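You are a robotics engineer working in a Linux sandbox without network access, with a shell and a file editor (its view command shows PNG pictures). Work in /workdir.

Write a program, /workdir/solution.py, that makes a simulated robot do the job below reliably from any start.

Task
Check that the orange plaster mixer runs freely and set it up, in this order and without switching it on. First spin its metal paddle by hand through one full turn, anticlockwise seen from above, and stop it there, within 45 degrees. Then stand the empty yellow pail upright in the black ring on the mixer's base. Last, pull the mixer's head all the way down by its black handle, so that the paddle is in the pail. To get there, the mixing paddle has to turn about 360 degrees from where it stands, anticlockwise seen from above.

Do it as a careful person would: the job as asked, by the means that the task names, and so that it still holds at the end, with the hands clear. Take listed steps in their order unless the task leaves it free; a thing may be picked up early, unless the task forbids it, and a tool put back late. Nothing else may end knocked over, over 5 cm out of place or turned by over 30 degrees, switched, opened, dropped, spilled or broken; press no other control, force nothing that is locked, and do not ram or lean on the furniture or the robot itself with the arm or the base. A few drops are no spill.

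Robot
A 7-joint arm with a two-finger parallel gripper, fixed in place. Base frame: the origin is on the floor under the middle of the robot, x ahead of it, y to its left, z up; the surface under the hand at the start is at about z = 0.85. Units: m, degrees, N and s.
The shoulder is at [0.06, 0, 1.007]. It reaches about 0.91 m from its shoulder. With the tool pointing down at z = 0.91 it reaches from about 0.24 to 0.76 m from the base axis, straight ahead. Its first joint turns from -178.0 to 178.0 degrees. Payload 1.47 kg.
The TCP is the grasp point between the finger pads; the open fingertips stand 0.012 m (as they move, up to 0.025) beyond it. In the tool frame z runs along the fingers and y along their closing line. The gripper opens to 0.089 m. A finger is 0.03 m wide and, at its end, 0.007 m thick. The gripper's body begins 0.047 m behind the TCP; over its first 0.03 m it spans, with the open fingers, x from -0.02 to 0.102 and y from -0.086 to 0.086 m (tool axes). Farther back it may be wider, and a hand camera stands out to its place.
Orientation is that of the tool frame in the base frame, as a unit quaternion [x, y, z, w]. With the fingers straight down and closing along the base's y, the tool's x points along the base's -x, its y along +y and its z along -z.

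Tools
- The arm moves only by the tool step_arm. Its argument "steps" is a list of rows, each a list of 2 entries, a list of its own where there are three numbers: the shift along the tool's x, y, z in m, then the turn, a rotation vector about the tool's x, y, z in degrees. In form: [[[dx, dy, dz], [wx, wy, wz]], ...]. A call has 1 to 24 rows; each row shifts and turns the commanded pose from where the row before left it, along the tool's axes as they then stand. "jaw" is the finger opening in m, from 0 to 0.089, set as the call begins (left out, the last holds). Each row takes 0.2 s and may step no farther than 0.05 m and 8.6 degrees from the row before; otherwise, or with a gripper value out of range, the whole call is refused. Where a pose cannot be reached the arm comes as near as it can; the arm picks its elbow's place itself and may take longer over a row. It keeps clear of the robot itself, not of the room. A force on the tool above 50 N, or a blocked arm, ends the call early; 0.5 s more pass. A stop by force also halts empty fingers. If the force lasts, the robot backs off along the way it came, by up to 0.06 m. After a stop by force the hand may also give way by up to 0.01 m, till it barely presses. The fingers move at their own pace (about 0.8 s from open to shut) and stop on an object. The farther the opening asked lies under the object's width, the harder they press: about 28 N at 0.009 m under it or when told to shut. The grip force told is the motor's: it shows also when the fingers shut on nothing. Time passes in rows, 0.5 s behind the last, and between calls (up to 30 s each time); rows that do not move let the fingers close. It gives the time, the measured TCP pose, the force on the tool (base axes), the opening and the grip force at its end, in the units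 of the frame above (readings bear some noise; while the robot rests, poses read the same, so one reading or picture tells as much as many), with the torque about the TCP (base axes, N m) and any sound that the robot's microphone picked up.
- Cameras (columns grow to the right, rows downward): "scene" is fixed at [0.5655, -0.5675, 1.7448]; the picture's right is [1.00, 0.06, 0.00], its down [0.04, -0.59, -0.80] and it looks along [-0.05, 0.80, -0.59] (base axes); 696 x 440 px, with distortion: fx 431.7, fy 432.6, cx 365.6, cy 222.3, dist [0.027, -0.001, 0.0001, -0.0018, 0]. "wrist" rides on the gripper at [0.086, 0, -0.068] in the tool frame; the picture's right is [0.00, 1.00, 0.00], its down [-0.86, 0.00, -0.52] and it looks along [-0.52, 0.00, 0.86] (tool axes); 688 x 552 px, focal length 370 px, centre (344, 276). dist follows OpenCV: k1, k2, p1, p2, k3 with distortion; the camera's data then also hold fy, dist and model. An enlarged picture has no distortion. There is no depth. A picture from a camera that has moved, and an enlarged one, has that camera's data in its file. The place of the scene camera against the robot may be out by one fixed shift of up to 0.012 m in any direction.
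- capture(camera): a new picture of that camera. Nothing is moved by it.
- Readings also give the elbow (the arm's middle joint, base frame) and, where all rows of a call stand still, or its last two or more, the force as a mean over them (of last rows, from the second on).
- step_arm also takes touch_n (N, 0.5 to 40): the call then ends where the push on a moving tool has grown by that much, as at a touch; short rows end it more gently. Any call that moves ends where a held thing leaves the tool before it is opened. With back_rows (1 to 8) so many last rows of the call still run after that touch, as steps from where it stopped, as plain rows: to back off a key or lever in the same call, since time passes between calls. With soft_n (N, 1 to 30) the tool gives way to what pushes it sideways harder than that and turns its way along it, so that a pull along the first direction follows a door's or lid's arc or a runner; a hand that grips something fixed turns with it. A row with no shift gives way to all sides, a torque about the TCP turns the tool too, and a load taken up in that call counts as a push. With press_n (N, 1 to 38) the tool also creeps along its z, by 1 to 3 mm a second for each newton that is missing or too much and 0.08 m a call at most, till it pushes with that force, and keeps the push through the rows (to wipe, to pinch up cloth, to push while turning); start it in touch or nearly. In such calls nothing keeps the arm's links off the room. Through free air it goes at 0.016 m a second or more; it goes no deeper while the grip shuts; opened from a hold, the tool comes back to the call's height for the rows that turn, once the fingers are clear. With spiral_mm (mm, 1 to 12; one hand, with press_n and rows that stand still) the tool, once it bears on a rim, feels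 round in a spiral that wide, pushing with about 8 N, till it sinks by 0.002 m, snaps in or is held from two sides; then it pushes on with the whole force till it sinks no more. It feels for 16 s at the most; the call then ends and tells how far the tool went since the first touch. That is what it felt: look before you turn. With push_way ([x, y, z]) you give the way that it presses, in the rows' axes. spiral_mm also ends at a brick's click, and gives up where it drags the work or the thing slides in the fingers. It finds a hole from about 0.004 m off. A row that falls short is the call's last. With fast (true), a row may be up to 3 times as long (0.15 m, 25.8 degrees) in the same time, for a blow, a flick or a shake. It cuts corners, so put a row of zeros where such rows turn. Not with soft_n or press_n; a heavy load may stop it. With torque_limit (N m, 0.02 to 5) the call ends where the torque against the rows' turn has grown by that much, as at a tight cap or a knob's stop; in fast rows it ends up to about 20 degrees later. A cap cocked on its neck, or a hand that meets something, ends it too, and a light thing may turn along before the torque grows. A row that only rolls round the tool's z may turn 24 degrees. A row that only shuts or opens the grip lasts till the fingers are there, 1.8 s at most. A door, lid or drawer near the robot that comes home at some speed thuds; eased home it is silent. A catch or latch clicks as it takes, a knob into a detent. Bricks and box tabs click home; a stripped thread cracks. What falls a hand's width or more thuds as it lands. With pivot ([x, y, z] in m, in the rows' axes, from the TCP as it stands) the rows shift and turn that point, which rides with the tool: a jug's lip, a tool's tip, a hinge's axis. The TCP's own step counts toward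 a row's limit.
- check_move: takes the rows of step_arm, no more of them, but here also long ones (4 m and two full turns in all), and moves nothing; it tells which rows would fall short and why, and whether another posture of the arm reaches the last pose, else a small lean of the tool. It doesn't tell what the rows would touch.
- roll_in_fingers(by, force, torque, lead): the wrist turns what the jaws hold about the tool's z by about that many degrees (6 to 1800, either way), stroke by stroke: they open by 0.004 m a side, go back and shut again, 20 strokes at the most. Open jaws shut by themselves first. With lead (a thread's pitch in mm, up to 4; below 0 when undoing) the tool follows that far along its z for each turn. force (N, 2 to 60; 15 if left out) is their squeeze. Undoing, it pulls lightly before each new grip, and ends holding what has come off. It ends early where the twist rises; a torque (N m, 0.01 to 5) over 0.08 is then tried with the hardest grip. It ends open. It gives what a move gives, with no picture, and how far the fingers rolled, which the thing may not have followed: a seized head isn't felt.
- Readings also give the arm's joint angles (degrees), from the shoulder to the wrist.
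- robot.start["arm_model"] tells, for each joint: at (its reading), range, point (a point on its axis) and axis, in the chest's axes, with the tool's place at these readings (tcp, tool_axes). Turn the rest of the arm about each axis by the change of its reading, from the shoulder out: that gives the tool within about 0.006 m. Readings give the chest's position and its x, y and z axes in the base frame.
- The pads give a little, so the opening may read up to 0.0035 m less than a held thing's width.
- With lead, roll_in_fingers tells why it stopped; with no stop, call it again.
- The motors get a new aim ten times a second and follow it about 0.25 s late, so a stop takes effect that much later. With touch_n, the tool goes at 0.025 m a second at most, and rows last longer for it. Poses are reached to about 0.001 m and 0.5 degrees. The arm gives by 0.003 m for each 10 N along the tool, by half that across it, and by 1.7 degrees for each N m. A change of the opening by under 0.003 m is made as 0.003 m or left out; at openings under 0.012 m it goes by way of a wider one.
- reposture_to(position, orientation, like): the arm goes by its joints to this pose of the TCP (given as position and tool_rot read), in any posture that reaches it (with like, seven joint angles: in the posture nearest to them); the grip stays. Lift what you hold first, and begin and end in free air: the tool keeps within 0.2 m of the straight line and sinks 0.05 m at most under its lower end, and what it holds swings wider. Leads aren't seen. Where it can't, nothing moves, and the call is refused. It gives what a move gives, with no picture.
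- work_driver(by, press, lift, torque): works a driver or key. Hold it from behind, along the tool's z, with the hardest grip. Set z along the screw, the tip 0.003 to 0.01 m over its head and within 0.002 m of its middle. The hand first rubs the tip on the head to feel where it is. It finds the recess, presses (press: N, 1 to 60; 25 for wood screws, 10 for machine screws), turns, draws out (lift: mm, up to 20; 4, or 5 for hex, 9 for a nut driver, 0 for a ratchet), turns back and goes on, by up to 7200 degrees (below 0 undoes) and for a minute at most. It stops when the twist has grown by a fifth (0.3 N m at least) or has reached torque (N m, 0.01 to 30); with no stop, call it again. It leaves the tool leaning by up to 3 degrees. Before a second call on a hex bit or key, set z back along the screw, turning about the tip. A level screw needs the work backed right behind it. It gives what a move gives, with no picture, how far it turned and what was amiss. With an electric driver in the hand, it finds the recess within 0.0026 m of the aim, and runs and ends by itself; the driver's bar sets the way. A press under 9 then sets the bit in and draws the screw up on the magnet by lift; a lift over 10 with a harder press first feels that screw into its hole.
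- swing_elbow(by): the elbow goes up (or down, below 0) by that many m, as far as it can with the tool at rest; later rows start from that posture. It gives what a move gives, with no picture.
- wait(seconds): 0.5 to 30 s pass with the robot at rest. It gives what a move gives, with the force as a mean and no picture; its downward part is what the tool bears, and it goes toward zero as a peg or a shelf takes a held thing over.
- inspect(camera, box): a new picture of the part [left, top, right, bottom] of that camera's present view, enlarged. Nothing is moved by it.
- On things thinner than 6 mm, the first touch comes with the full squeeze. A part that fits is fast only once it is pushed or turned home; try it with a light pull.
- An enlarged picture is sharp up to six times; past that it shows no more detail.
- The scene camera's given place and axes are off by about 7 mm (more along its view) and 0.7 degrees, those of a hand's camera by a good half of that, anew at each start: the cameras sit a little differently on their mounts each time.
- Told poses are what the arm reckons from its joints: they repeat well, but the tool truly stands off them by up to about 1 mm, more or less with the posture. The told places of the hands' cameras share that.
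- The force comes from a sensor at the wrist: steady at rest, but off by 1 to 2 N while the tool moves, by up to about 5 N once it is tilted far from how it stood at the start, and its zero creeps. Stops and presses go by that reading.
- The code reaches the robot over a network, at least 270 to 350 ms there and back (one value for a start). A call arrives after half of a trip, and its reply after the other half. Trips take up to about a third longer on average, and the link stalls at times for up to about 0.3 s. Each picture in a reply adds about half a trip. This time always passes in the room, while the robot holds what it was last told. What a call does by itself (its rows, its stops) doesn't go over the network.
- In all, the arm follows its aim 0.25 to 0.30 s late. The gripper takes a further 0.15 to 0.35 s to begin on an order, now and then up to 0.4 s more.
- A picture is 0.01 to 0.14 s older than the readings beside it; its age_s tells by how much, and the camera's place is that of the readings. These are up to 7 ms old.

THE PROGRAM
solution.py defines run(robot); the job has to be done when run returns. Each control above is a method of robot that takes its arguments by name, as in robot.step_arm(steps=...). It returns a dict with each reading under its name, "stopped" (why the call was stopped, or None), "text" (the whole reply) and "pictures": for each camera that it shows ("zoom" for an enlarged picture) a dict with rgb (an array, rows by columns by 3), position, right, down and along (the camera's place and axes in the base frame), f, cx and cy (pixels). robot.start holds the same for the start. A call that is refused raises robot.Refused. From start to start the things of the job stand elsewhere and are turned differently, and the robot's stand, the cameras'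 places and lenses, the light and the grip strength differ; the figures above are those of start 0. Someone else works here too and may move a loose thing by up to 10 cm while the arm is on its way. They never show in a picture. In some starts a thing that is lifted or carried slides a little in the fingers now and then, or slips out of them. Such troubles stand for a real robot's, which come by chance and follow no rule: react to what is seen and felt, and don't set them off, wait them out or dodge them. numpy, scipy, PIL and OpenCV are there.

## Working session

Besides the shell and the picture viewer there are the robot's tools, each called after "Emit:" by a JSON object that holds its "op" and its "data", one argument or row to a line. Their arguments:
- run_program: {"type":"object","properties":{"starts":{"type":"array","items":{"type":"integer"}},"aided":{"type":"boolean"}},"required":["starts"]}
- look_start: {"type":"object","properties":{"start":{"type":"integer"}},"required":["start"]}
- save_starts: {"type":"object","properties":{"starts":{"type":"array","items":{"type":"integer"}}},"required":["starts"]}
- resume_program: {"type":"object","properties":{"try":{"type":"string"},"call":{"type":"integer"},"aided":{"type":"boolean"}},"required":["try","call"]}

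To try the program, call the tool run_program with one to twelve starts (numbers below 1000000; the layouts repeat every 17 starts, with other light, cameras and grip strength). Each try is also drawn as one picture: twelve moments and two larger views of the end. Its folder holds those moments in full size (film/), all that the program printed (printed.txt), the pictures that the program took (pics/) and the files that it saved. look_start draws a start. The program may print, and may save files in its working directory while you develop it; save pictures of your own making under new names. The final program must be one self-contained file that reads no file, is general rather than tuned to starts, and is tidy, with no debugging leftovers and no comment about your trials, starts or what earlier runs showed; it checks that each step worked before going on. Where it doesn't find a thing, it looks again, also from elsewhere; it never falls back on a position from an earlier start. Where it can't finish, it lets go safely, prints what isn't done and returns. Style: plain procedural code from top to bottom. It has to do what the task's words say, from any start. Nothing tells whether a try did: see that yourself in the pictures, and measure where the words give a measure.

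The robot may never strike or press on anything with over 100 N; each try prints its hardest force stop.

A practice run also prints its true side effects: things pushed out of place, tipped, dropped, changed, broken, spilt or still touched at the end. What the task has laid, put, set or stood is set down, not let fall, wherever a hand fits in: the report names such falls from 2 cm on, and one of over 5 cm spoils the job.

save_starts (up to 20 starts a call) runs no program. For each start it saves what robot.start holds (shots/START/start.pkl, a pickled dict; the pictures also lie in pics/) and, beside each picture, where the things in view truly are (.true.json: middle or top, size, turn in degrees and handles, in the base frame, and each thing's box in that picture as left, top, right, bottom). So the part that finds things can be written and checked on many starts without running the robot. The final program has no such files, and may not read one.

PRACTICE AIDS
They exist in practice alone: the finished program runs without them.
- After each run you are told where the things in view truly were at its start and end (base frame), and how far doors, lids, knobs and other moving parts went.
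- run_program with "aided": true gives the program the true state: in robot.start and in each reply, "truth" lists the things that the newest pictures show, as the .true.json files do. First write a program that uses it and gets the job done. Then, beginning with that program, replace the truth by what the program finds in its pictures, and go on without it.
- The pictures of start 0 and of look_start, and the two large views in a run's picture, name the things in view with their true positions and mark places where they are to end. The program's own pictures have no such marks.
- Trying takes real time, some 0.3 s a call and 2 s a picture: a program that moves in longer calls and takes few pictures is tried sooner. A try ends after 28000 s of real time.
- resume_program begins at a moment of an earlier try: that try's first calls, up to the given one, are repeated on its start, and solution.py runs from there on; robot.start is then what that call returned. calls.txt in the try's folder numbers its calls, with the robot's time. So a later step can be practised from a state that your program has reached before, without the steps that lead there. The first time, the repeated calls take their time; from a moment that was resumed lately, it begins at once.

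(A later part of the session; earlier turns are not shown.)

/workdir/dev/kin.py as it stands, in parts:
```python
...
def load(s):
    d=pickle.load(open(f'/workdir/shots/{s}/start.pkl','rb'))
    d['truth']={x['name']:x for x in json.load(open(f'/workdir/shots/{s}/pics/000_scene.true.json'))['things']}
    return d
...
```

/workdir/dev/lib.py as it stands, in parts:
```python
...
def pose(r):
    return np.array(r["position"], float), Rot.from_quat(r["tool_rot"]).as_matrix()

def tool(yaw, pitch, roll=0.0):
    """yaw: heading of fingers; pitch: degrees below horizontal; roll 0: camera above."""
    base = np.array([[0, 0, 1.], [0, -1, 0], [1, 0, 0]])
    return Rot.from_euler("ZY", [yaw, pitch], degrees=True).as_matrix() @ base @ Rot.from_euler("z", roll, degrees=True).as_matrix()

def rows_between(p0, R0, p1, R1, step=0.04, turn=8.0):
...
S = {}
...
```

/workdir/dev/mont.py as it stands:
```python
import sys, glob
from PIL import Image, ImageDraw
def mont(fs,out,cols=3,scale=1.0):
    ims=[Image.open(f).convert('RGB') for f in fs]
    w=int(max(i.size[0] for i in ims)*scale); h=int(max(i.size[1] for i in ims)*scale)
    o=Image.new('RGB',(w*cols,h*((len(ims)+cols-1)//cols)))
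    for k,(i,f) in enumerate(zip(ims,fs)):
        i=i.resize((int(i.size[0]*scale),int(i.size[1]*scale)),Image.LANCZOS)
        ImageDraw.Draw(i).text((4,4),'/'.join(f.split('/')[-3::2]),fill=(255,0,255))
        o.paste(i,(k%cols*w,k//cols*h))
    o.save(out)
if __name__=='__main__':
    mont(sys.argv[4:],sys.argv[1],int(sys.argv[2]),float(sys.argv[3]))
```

View /workdir/pics/a.png

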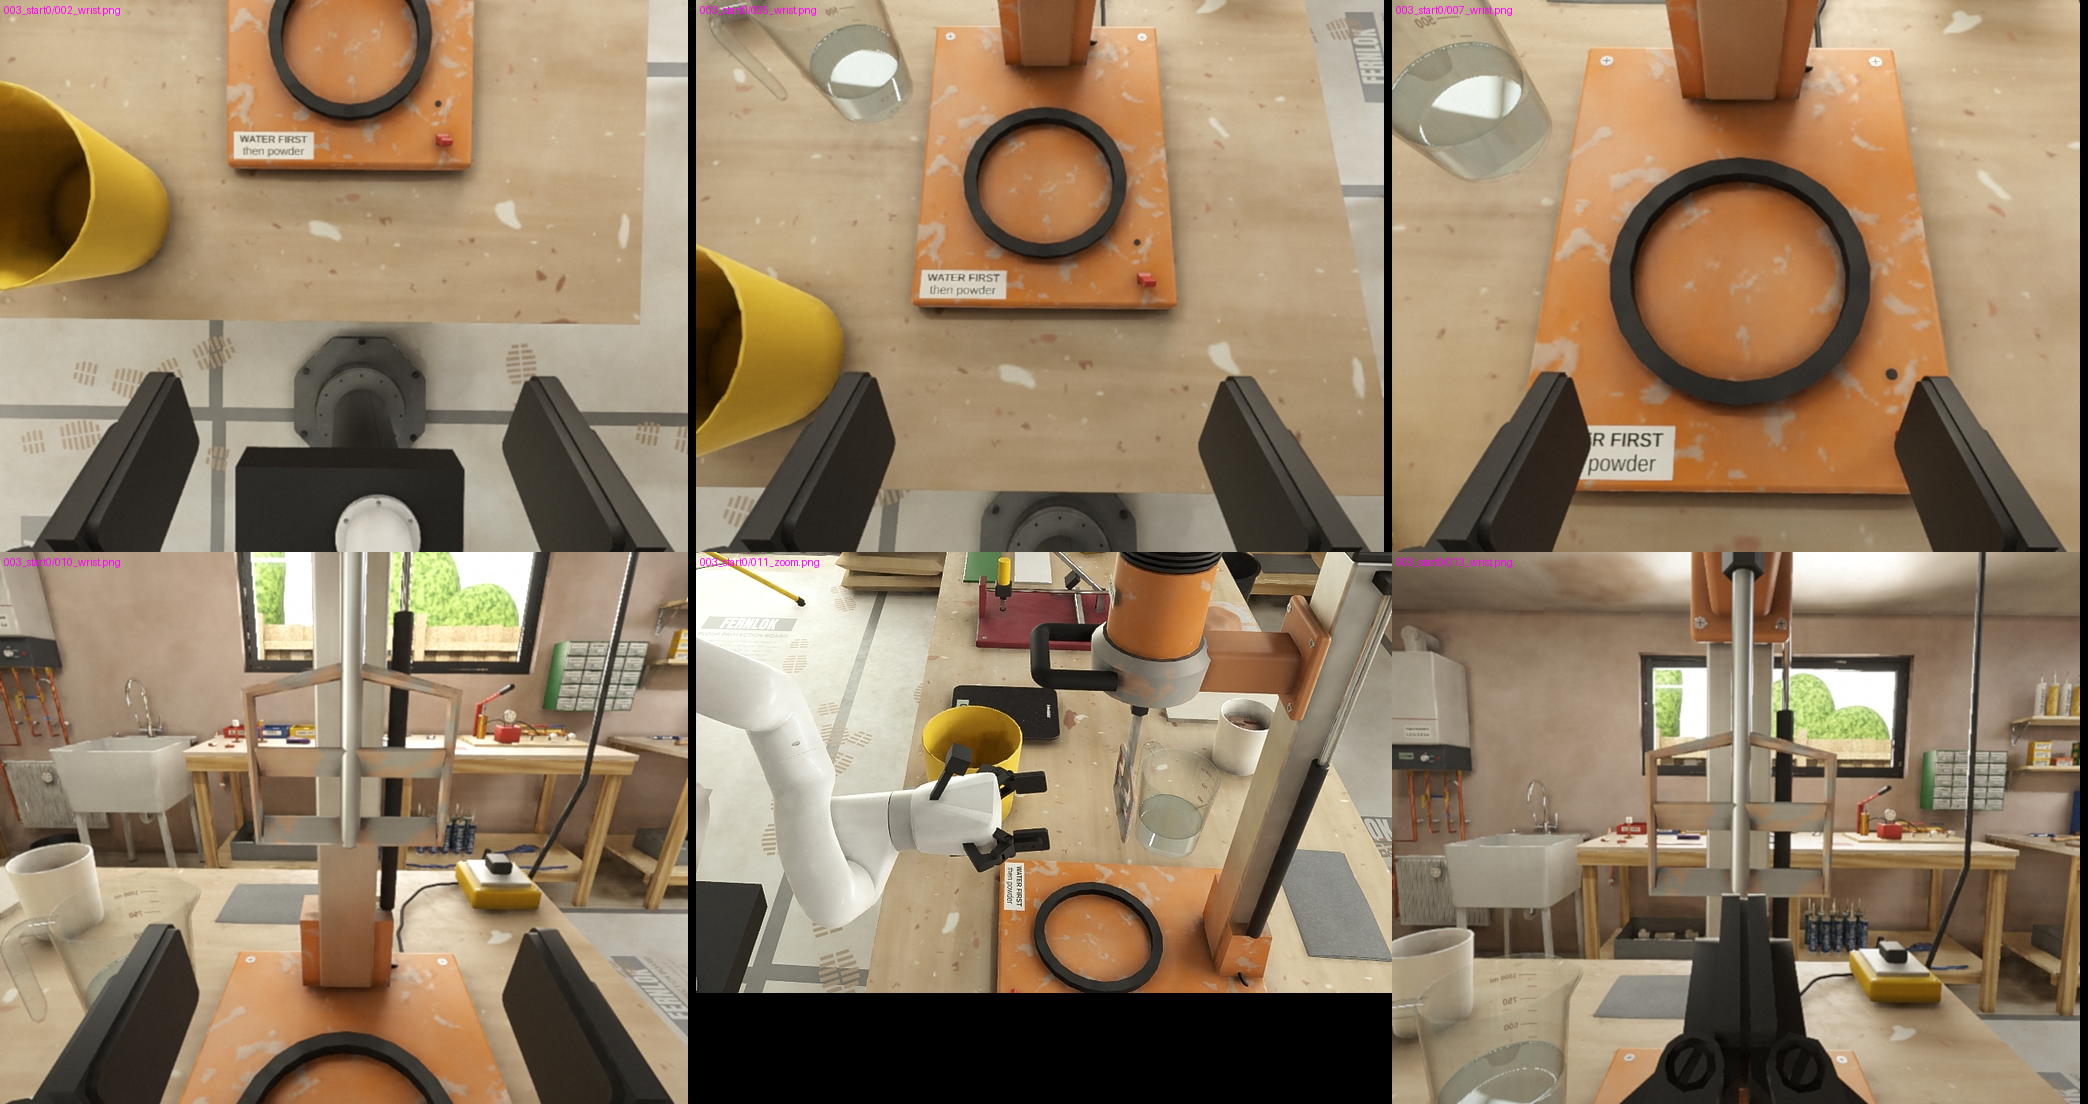

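View /workdir/pics/b.png

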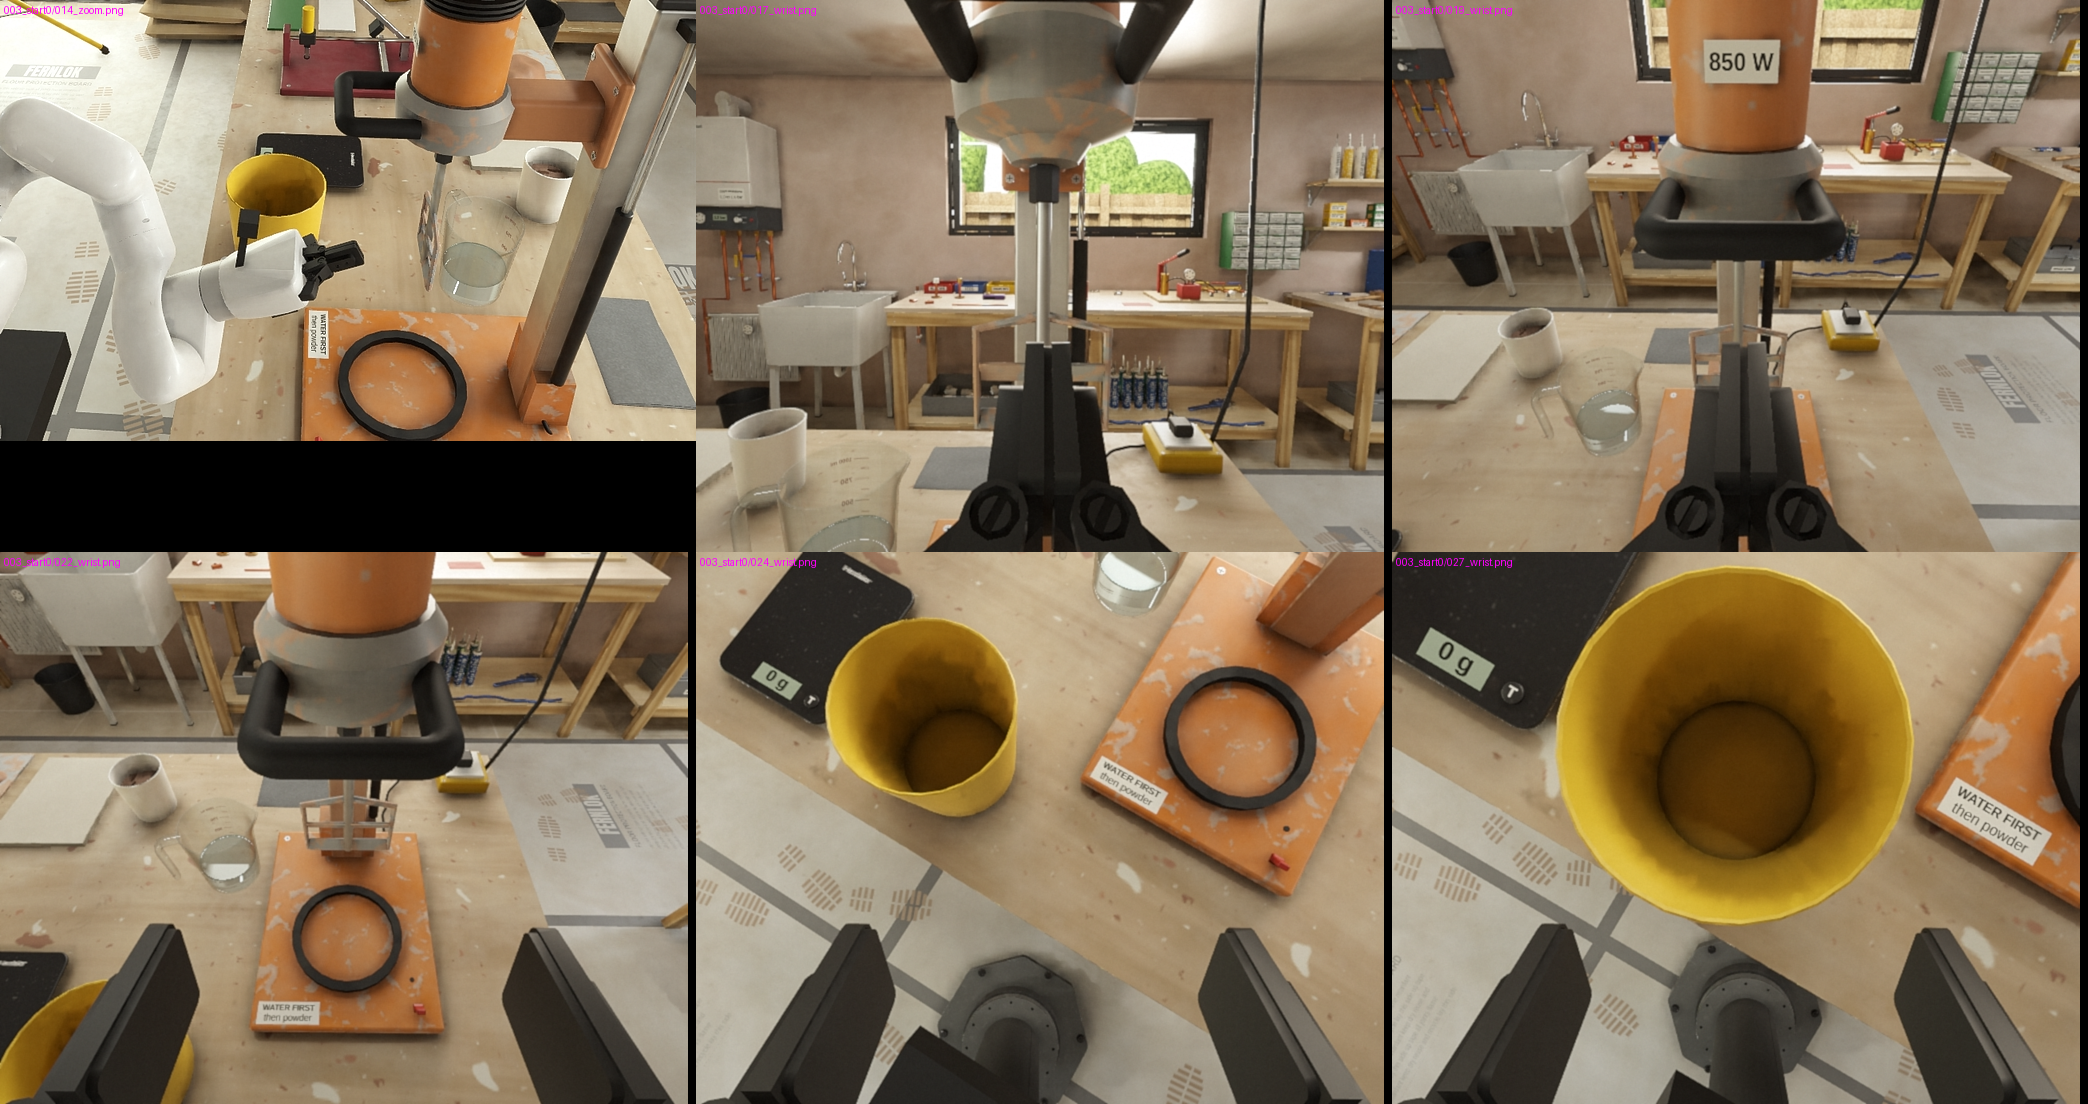

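```bash
cd /workdir; cat > dev/cam.py <<'EOF'
import json, numpy as np
from PIL import Image
def pic(path):
    c=json.load(open(path.replace('.png','.json')))
    for k in ('position','right','down','along','dist'):
        if k in c: c[k]=np.array(c[k],float)
    c['rgb']=np.array(Image.open(path).convert('RGB'))
    return c
def hit(c,px,axis,val):
    d=c['along']+c['right']*(px[0]-c['cx'])/c['f']+c['down']*(px[1]-c['cy'])/c['f']
    return c['position']+d*(val-c['position'][axis])/d[axis]
EOF
cd dev; python3 -c "
from cam import *
np.set_printoptions(precision=4,suppress=True)
P='../runs/003_start0/pics/'
c=pic(P+'010_wrist.png')
for n,p in dict(BL=(255,292),BR=(445,293),TL=(242,138),TR=(462,139),top=(350,111),shL=(341,50),shR=(363,50),bot=(349,295),b1=(300,265),m0=(300,195),m1=(300,224),inL=(251,150)).items(): print(n,hit(c,p,0,0.72))
c=pic(P+'013_wrist.png')
for n,p in dict(BL=(257,343),BR=(439,344),TL=(256,200),TR=(442,202),chuck=(350,20)).items(): print(n,hit(c,p,0,0.72))
c=pic(P+'017_wrist.png')
for n,p in dict(chuckb=(348,203),chuckt=(348,165),headb=(348,135)).items(): print(n,hit(c,p,0,0.715))
c=pic(P+'019_wrist.png')
for n,p in dict(l=(243,240),r=(453,240),t=(348,221),b=(348,260)).items(): print(n,hit(c,p,0,0.609))
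c=pic(P+'005_wrist.png')
for n,p in dict(FL=(217,303),FR=(480,303),BL=(241,27),BR=(459,27),cl=(308,66),cr=(391,66)).items(): print(n,hit(c,p,2,0.87))
c=pic(P+'007_wrist.png')
for n,p in dict(oL=(217,275),oR=(478,275),iL=(239,275),iR=(456,275),oT=(348,157),iT=(348,173),iB=(348,380),oB=(348,403)).items(): print(n,hit(c,p,2,0.882))
c=pic(P+'027_wrist.png')
for n,p in dict(L=(165,192),R=(522,192),T=(345,14),B=(345,372)).items(): print(n,hit(c,p,2,1.0))
for n,p in dict(L=(266,228),R=(424,228),T=(345,149),B=(345,307)).items(): print(n,hit(c,p,2,0.854))
c=pic(P+'024_wrist.png')
for n,p in dict(L=(130,155),R=(321,155),T=(225,66),B=(225,243)).items(): print(n,hit(c,p,2,1.0))
"
cd ..; python3 -c "
from PIL import Image
P='runs/003_start0/pics/'
a=Image.open(P+'010_wrist.png').crop((220,80,480,320)).resize((1040,960),Image.LANCZOS)
b=Image.open(P+'007_wrist.png').crop((205,145,490,410)).resize((1032,960),Image.LANCZOS)
o=Image.new('RGB',(2080,960)); o.paste(a,(0,0)); o.paste(b,(1040,0)); o.save('pics/a.png')"
```

```text
BL [0.72   0.0986 1.1134]
BR [ 0.72   -0.0033  1.1131]
TL [0.72   0.098  1.1908]
TR [ 0.72   -0.0034  1.1905]
top [0.72   0.0483 1.2023]
shL [0.72   0.0523 1.226 ]
shR [0.72   0.0429 1.226 ]
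bot [0.72   0.0482 1.1118]
b1 [0.72   0.0738 1.1289]
m0 [0.72   0.0723 1.1649]
m1 [0.72   0.0729 1.1506]
inL [0.72   0.0943 1.1856]
BL [0.72   0.0975 1.1129]
BR [ 0.72   -0.0022  1.1125]
TL [0.72   0.0964 1.19  ]
TR [ 0.72   -0.0015  1.1892]
chuck [0.72   0.0474 1.279 ]
chuckb [0.715  0.0472 1.2728]
chuckt [0.715  0.0473 1.2978]
headb [0.715  0.0474 1.3171]
l [0.609  0.1025 1.341 ]
r [ 0.609  -0.0079  1.3412]
t [0.609  0.0473 1.3518]
b [0.609  0.0472 1.3291]
FL [0.5794 0.1856 0.87  ]
FR [ 0.5796 -0.094   0.87  ]
BL [0.9423 0.1846 0.87  ]
BR [ 0.942  -0.0984  0.87  ]
cl [0.8815 0.0961 0.87  ]
cr [ 0.8814 -0.0084  0.87  ]
oL [0.7105 0.1395 0.882 ]
oR [ 0.7103 -0.0448  0.882 ]
iL [0.7105 0.1239 0.882 ]
iR [ 0.7104 -0.0293  0.882 ]
oT [0.8097 0.0465 0.882 ]
iT [0.7948 0.0466 0.882 ]
iB [0.6389 0.0472 0.882 ]
oB [0.6249 0.0473 0.882 ]
L [0.4842 0.4046 1.    ]
R [0.5708 0.2539 1.    ]
T [0.6019 0.3711 1.    ]
B [0.4515 0.2845 1.    ]
L [0.4916 0.3879 0.854 ]
R [0.5611 0.2672 0.854 ]
T [0.5863 0.362  0.854 ]
B [0.4659 0.2927 0.854 ]
L [0.4808 0.403  1.    ]
R [0.5665 0.257  1.    ]
T [0.5971 0.3786 1.    ]
B [0.4561 0.2866 1.    ]
```

View /workdir/pics/a.png

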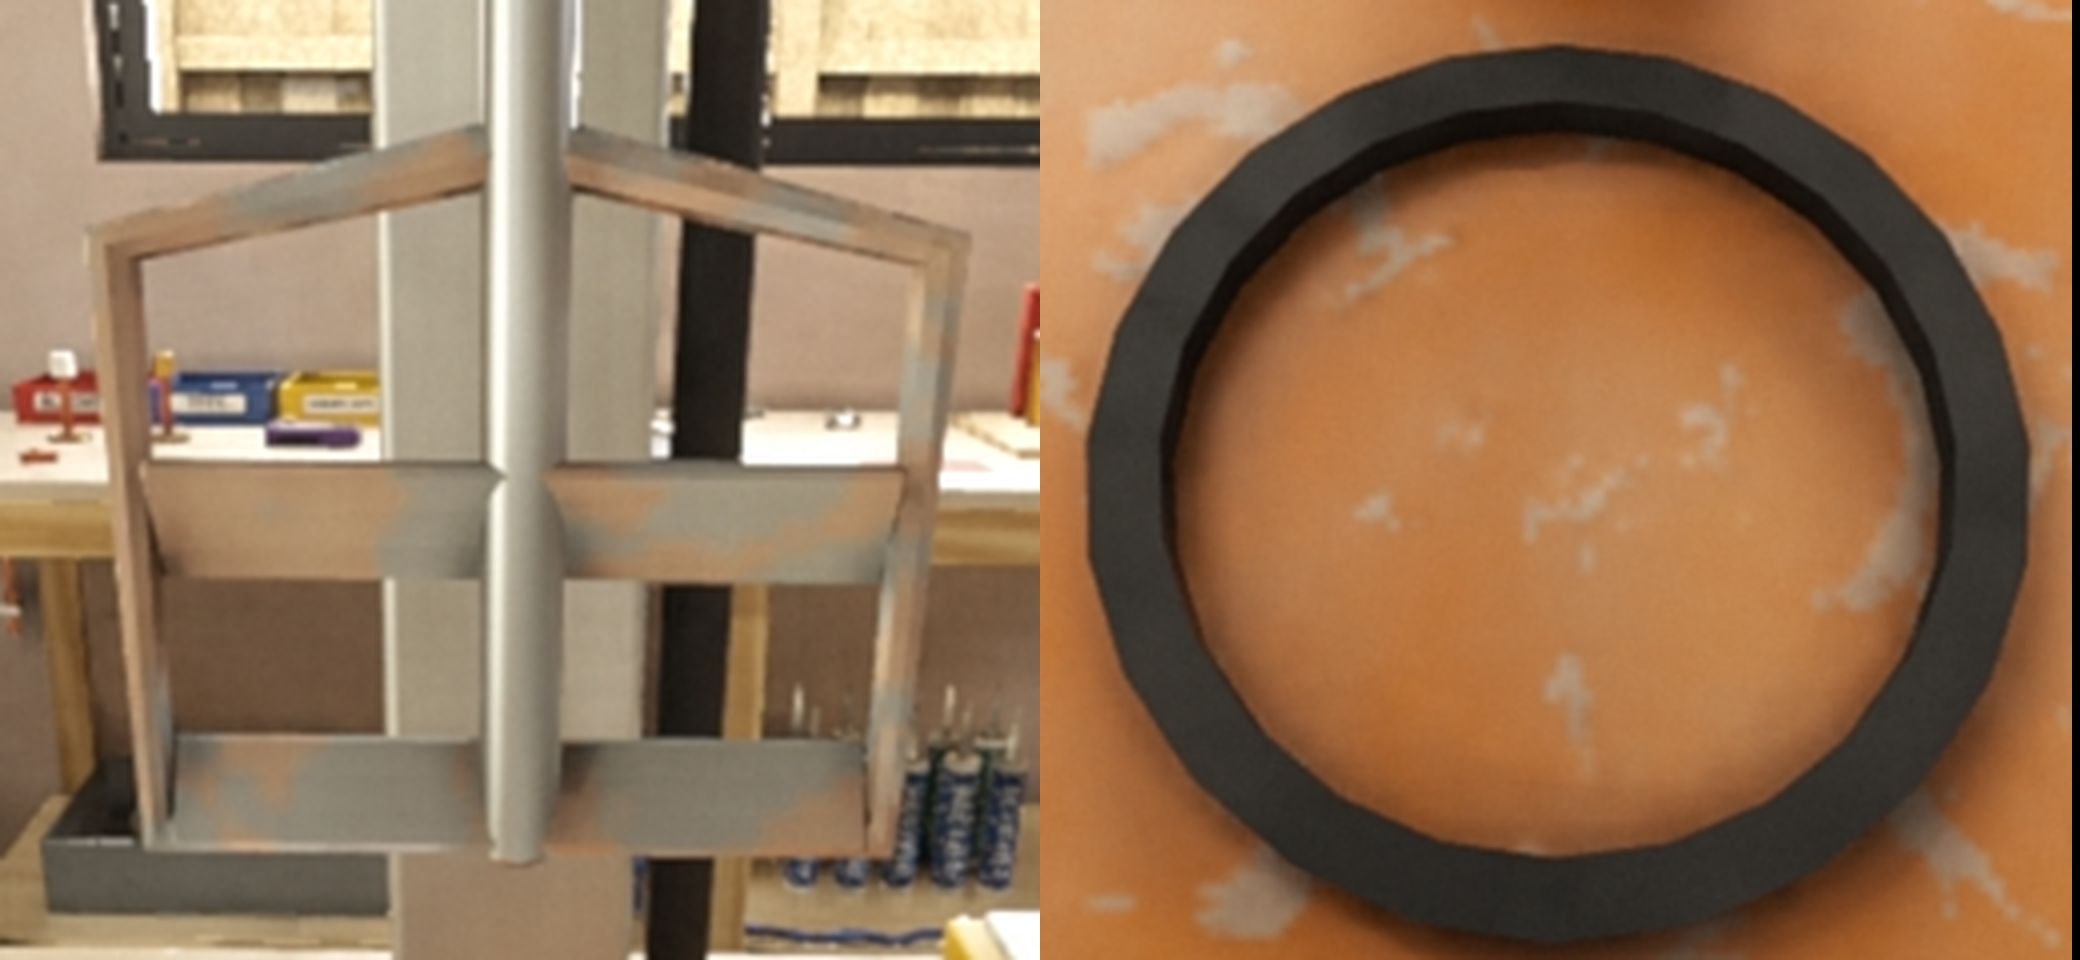

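```bash
cd /workdir; cat >> dev/lib.py <<'EOF'

def path(robot, poses, step=0.04, **kw):
    p0, R0 = pose(S["r"])
    rows = []
    for p, R in poses:
        rows += rows_between(p0, R0, np.array(p, float), R, step)
        p0, R0 = np.array(p, float), R
    for i in range(0, len(rows), 24):
        S["r"] = robot.step_arm(steps=rows[i:i + 24], **kw)
        if S["r"]["stopped"]:
            break
    r = S["r"]
    print("t", r["time_s"], "err", np.round(np.array(r["position"]) - p0, 4), r["joint angles"], "el", r["elbow"], "F", r["force"], r["opening"], r["stopped"], [l for l in r["text"].split("\n") if ":" not in l or "reach" in l or "sound" in l])
    return r

def truth(r, name):
    for t in r["truth"]:
        if t["name"] == name:
            return t
EOF
cat dev/lib.py > solution.py; cat >> solution.py <<'EOF'

def run(robot):
    S["r"] = robot.start
    b = truth(robot.start, "mixer base")
    yaw = b["yaw"] + 90
    M = Rot.from_euler("z", yaw, degrees=True).as_matrix()
    o = np.array(b["top"][:2] + [0])
    at = lambda u, v, z: o + M @ [u, v, z]
    T = lambda h, p, r=0: tool(yaw + h, p, r)
    def see():
        r = robot.capture(camera="wrist")
        t = truth(r, "mixing paddle")
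        print("paddle", t and t["now"])
    p, R = pose(robot.start)
    l = M.T @ (p - o)
    path(robot, [(at(min(l[0], -0.31), l[1], l[2]), R)])
    path(robot, [(at(-0.31, 0, 1.2), T(0, 90, -90)), (at(-0.31, 0, 1.2), T(0, 90, 0))])
    path(robot, [(at(-0.2, 0, 1.12), T(0, 45))]); see()
    path(robot, [(at(-0.12, -0.03, 1.16), T(20, 5))]); see()
    Rp = T(20, 5)
    tip = lambda u, v: (at(u, v, 1.16) - 0.02 * Rp[:, 2], Rp)
    arc = lambda a0, a1: [tip(-0.038 * np.cos(np.radians(a)), -0.038 * np.sin(np.radians(a))) for a in np.linspace(a0, a1, int(abs(a1 - a0) / 10) + 1)]
    path(robot, [tip(-0.07, -0.04)], jaw=0.0); see()
    path(robot, arc(60, 150)); see()
    robot.wait(seconds=2); see()
    path(robot, [tip(-0.07, -0.05), tip(-0.1, -0.03)]); see()
    path(robot, [tip(-0.085, 0.04), tip(-0.036, 0.04)]); see()
    path(robot, arc(-40, 60)); see()
    path(robot, arc(60, 150)); see()
    path(robot, [tip(-0.07, -0.05), tip(-0.1, -0.03)]); see()
    path(robot, [tip(-0.085, 0.04), tip(-0.036, 0.04)]); see()
    path(robot, arc(-40, 75)); see()
    path(robot, [tip(-0.07, -0.04), tip(-0.1, -0.03)]); see()
    robot.capture(camera="scene")
EOF
```

```text
(no output)
```

Emit:
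{"op": "run_program", "data": {
  "starts": [0,8],
  "aided": true
}}

```text
start 0: the program ran to its end; ended at 43 s after 29 calls; force stops 0; side effects: none; picture: runs/004_start0/film.png
truly, at the start (base frame, m): mixing paddle middle [0.72, 0.05, 1.192], turned to 0.0 degrees (shut 0.0, open 360.0); mixing pail middle [0.526, 0.333, 0.925], turned -44.0 degrees; mixer base top [0.72, 0.05, 0.87], turned -90.0 degrees; mixer head middle [0.74, 0.05, 1.38], slid to 0.24 (shut 0.0, open 0.24); mixer switch middle [0.605, -0.055, 0.881], turned to -0.0 degrees (shut 0.0, open 50.0)
truly, at the end (base frame, m): mixing paddle middle [0.72, 0.05, 1.192], turned to 363.3 degrees (shut 0.0, open 360.0); mixing pail middle [0.526, 0.333, 0.925], turned -44.0 degrees; mixer base top [0.72, 0.05, 0.87], turned -90.0 degrees; mixer head middle [0.74, 0.05, 1.38], slid to 0.24 (shut 0.0, open 0.24); mixer switch middle [0.605, -0.055, 0.881], turned to -0.0 degrees (shut 0.0, open 50.0); measuring jug middle [0.85, 0.282, 0.922], turned 110.0 degrees
truly, parts that move: mixing paddle turns from 0 (shut) to 360 (open) degrees: 0 at the start, 0 to 363.3 on the way, 363.3 at the end; mixer head slides from 0 (shut) to 240 (open) mm: 240 at the start, 240 to 240 on the way, 240 at the end; mixer switch turns from 0 (shut) to 50 (open) degrees: -0 at the start, -0 to -0 on the way, -0 at the end
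t 0.9 err [-0.0003 -0.0001 -0.0001] [100.4, -38.7, -48.2, 86.3, -31.9, 117.7, -136.9] el [0.127, -0.1461, 1.2571] F [0.0, 0.2, 0.5] 0.0887 None []
t 6.6 err [-0.0005  0.     -0.0002] [51.3, -22.4, -30.5, 96.2, -11.2, 103.3, 20.1] el [0.037, -0.0708, 1.2951] F [-0.2, 0.1, -0.3] 0.0887 None []
t 8.6 err [0.0013 0.0004 0.0012] [39.7, -36.1, -27.0, 138.7, -43.5, 35.4, 38.6] el [-0.029, -0.1048, 1.2709] F [0.7, 0.0, 0.7] 0.0887 None []
paddle 0.0
t 11.2 err [-0.0008 -0.0006  0.0003] [17.1, -4.0, -34.8, 137.8, -52.1, -50.3, 33.0] el [0.09, -0.022, 1.302] F [2.1, -0.5, 0.9] 0.0887 None []
paddle 0.0
t 13.5 err [ 0.0001  0.0007 -0.0005] [15.5, 4.3, -36.3, 128.9, -54.6, -53.8, 38.7] el [0.13, -0.013, 1.2959] F [2.0, -0.1, 0.5] 0.0 None []
paddle 0.0
t 17.0 err [-0.0004 -0.0033  0.0002] [12.3, 22.1, -31.7, 105.3, -51.9, -50.3, 49.8] el [0.2139, 0.0051, 1.262] F [-0.5, -3.5, 0.1] 0.0 None []
paddle 73.8
paddle 73.8
t 22.6 err [0.     0.002  0.0004] [14.5, -3.3, -33.2, 136.5, -53.7, -50.6, 34.3] el [0.0929, -0.021, 1.302] F [2.4, 0.2, 0.6] 0.0 None []
paddle 73.7
t 24.8 err [ 0.0011  0.     -0.0001] [18.7, 6.3, -25.5, 127.0, -39.6, -45.7, 30.2] el [0.142, 0.004, 1.2929] F [2.1, 0.0, 0.6] 0.0 None []
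paddle 73.7
t 28.4 err [-0.0009 -0.0006 -0.0004] [9.5, 12.5, -28.8, 118.3, -52.7, -51.9, 43.0] el [0.1711, -0.0069, 1.283] F [2.4, 0.1, 0.7] 0.0 None []
paddle 165.9
t 31.8 err [ 0.0002 -0.0011  0.0005] [10.3, 21.6, -28.9, 105.4, -52.1, -49.6, 48.6] el [0.213, 0.002, 1.2619] F [0.6, -2.0, 0.9] 0.0 None []
paddle 256.1
t 34.0 err [-0.0008  0.002  -0.0015] [11.8, -3.1, -30.5, 137.0, -52.8, -51.2, 33.9] el [0.094, -0.0199, 1.3019] F [1.9, 0.7, 0.2] 0.0 None []
paddle 254.4
t 36.1 err [ 0.0006 -0.0008  0.0012] [16.3, 5.9, -22.9, 127.3, -38.9, -45.5, 29.3] el [0.1409, 0.002, 1.2929] F [1.6, -0.1, 0.8] 0.0 None []
paddle 254.4
t 39.8 err [ 0.0009 -0.0011 -0.0005] [6.2, 14.6, -26.1, 115.2, -53.7, -52.0, 44.2] el [0.181, -0.0099, 1.2791] F [2.0, 0.0, 0.5] 0.0 None []
paddle 363.3
t 41.9 err [-0.0009  0.0016 -0.0001] [7.5, -3.3, -26.3, 137.0, -52.9, -51.0, 34.2] el [0.093, -0.0188, 1.3019] F [2.2, 0.1, 1.0] 0.0 None []
paddle 363.3

start 8: the program ran to its end; ended at 46 s after 29 calls; force stops 0; side effects: none; picture: runs/004_start8/film.png
truly, at the start (base frame, m): mixing paddle middle [0.62, 0.1, 1.192], turned to 0.0 degrees (shut 0.0, open 360.0); mixing pail middle [0.55, 0.401, 0.925], turned 176.0 degrees; mixer base top [0.62, 0.1, 0.87], turned -90.0 degrees; mixer head middle [0.64, 0.1, 1.38], slid to 0.24 (shut 0.0, open 0.24); mixer switch middle [0.505, -0.005, 0.881], turned to -0.0 degrees (shut 0.0, open 50.0)
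truly, at the end (base frame, m): mixing paddle middle [0.62, 0.1, 1.192], turned to 362.1 degrees (shut 0.0, open 360.0); mixing pail middle [0.55, 0.401, 0.925], turned 176.0 degrees; mixer base top [0.62, 0.1, 0.87], turned -90.0 degrees; mixer head middle [0.64, 0.1, 1.38], slid to 0.24 (shut 0.0, open 0.24); mixer switch middle [0.505, -0.005, 0.881], turned to -0.0 degrees (shut 0.0, open 50.0); measuring jug middle [0.75, 0.337, 0.922], turned 110.0 degrees
truly, parts that move: mixing paddle turns from 0 (shut) to 360 (open) degrees: 0 at the start, 0 to 362.1 on the way, 362.1 at the end; mixer head slides from 0 (shut) to 240 (open) mm: 240 at the start, 240 to 240 on the way, 240 at the end; mixer switch turns from 0 (shut) to 50 (open) degrees: -0 at the start, -0 to -0 on the way, -0 at the end
t 1.5 err [-0.0007 -0.0006  0.    ] [75.7, -37.7, -26.3, 99.4, -17.6, 114.3, -133.1] el [0.048, -0.143, 1.2681] F [0.2, 0.2, 0.4] 0.0888 None []
t 7.2 err [ 0.0003  0.0007 -0.0005] [23.2, -32.7, -0.8, 107.5, -0.3, 105.7, 22.5] el [-0.0449, -0.046, 1.282] F [0.2, 0.4, 0.1] 0.0888 None []
t 9.5 err [0.0005 0.0004 0.0008] [17.2, -52.1, 3.4, 151.6, -18.3, 38.8, 30.0] el [-0.1309, -0.056, 1.228] F [0.2, 0.2, 0.0] 0.0888 None []
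paddle 0.0
t 12.2 err [-0.0011  0.0004  0.0007] [19.8, -31.2, -25.3, 161.9, -34.3, -37.9, 12.5] el [-0.037, -0.0591, 1.282] F [0.2, 0.5, 0.3] 0.0888 None []
paddle 0.0
t 15.2 err [ 0.0007 -0.0004 -0.0004] [24.4, -23.1, -33.6, 155.0, -39.8, -41.5, 15.9] el [0.004, -0.0569, 1.294] F [0.0, 0.2, 0.2] 0.0 None []
paddle 0.0
t 18.9 err [-0.001  -0.0027 -0.0007] [30.1, 0.1, -37.8, 134.3, -40.0, -46.1, 27.6] el [0.112, -0.0071, 1.3] F [-3.7, -4.1, -0.6] 0.0 None []
paddle 74.0
paddle 74.1
t 24.8 err [0.0005 0.0028 0.0001] [20.4, -30.5, -27.1, 161.0, -36.2, -38.2, 13.3] el [-0.033, -0.0599, 1.2829] F [0.2, -0.1, 0.2] 0.0 None []
paddle 74.0
t 27.1 err [ 0.0014 -0.0002  0.0005] [17.8, -13.4, -10.1, 149.7, -17.8, -42.4, 9.9] el [0.0458, -0.014, 1.3041] F [-0.3, 0.0, 0.2] 0.0 None []
paddle 74.0
t 30.8 err [-0.0012 -0.0007  0.0004] [16.1, -10.2, -25.7, 144.7, -41.9, -45.8, 24.3] el [0.061, -0.023, 1.3039] F [0.0, 0.5, 0.3] 0.0 None []
paddle 165.2
t 34.3 err [ 0.0001 -0.0008 -0.0004] [17.8, 0.3, -25.2, 134.2, -39.5, -46.3, 27.3] el [0.1128, -0.0062, 1.2999] F [-1.1, -2.2, 1.0] 0.0 None []
paddle 256.3
t 36.5 err [-0.0001  0.0014  0.0002] [11.4, -28.6, -20.9, 160.1, -41.2, -40.4, 20.2] el [-0.0319, -0.0381, 1.2882] F [0.2, 0.6, 0.1] 0.0 None []
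paddle 255.2
t 38.8 err [ 0.0007  0.0009 -0.    ] [9.0, -13.3, -2.0, 149.7, -18.8, -42.6, 12.4] el [0.044, -0.004, 1.3038] F [0.3, 0.0, 0.3] 0.0 None []
paddle 255.2
t 42.7 err [ 0.0002 -0.0011  0.0003] [6.6, -7.2, -17.9, 141.8, -44.6, -47.3, 28.1] el [0.075, -0.015, 1.3041] F [0.5, 0.3, 0.6] 0.0 None []
paddle 362.1
t 44.9 err [-0.0003  0.001  -0.0006] [3.8, -27.0, -15.5, 159.4, -44.7, -43.0, 25.1] el [-0.027, -0.0199, 1.2911] F [0.0, -0.1, 0.0] 0.0 None []
paddle 362.1
```

```bash
cd /workdir; fs=$(ls runs/004_start8/pics/*wrist.png | tail -n +2); python3 dev/mont.py pics/a.png 4 0.75 $(echo "$fs" | head -12)
```

```text
(no output)
```

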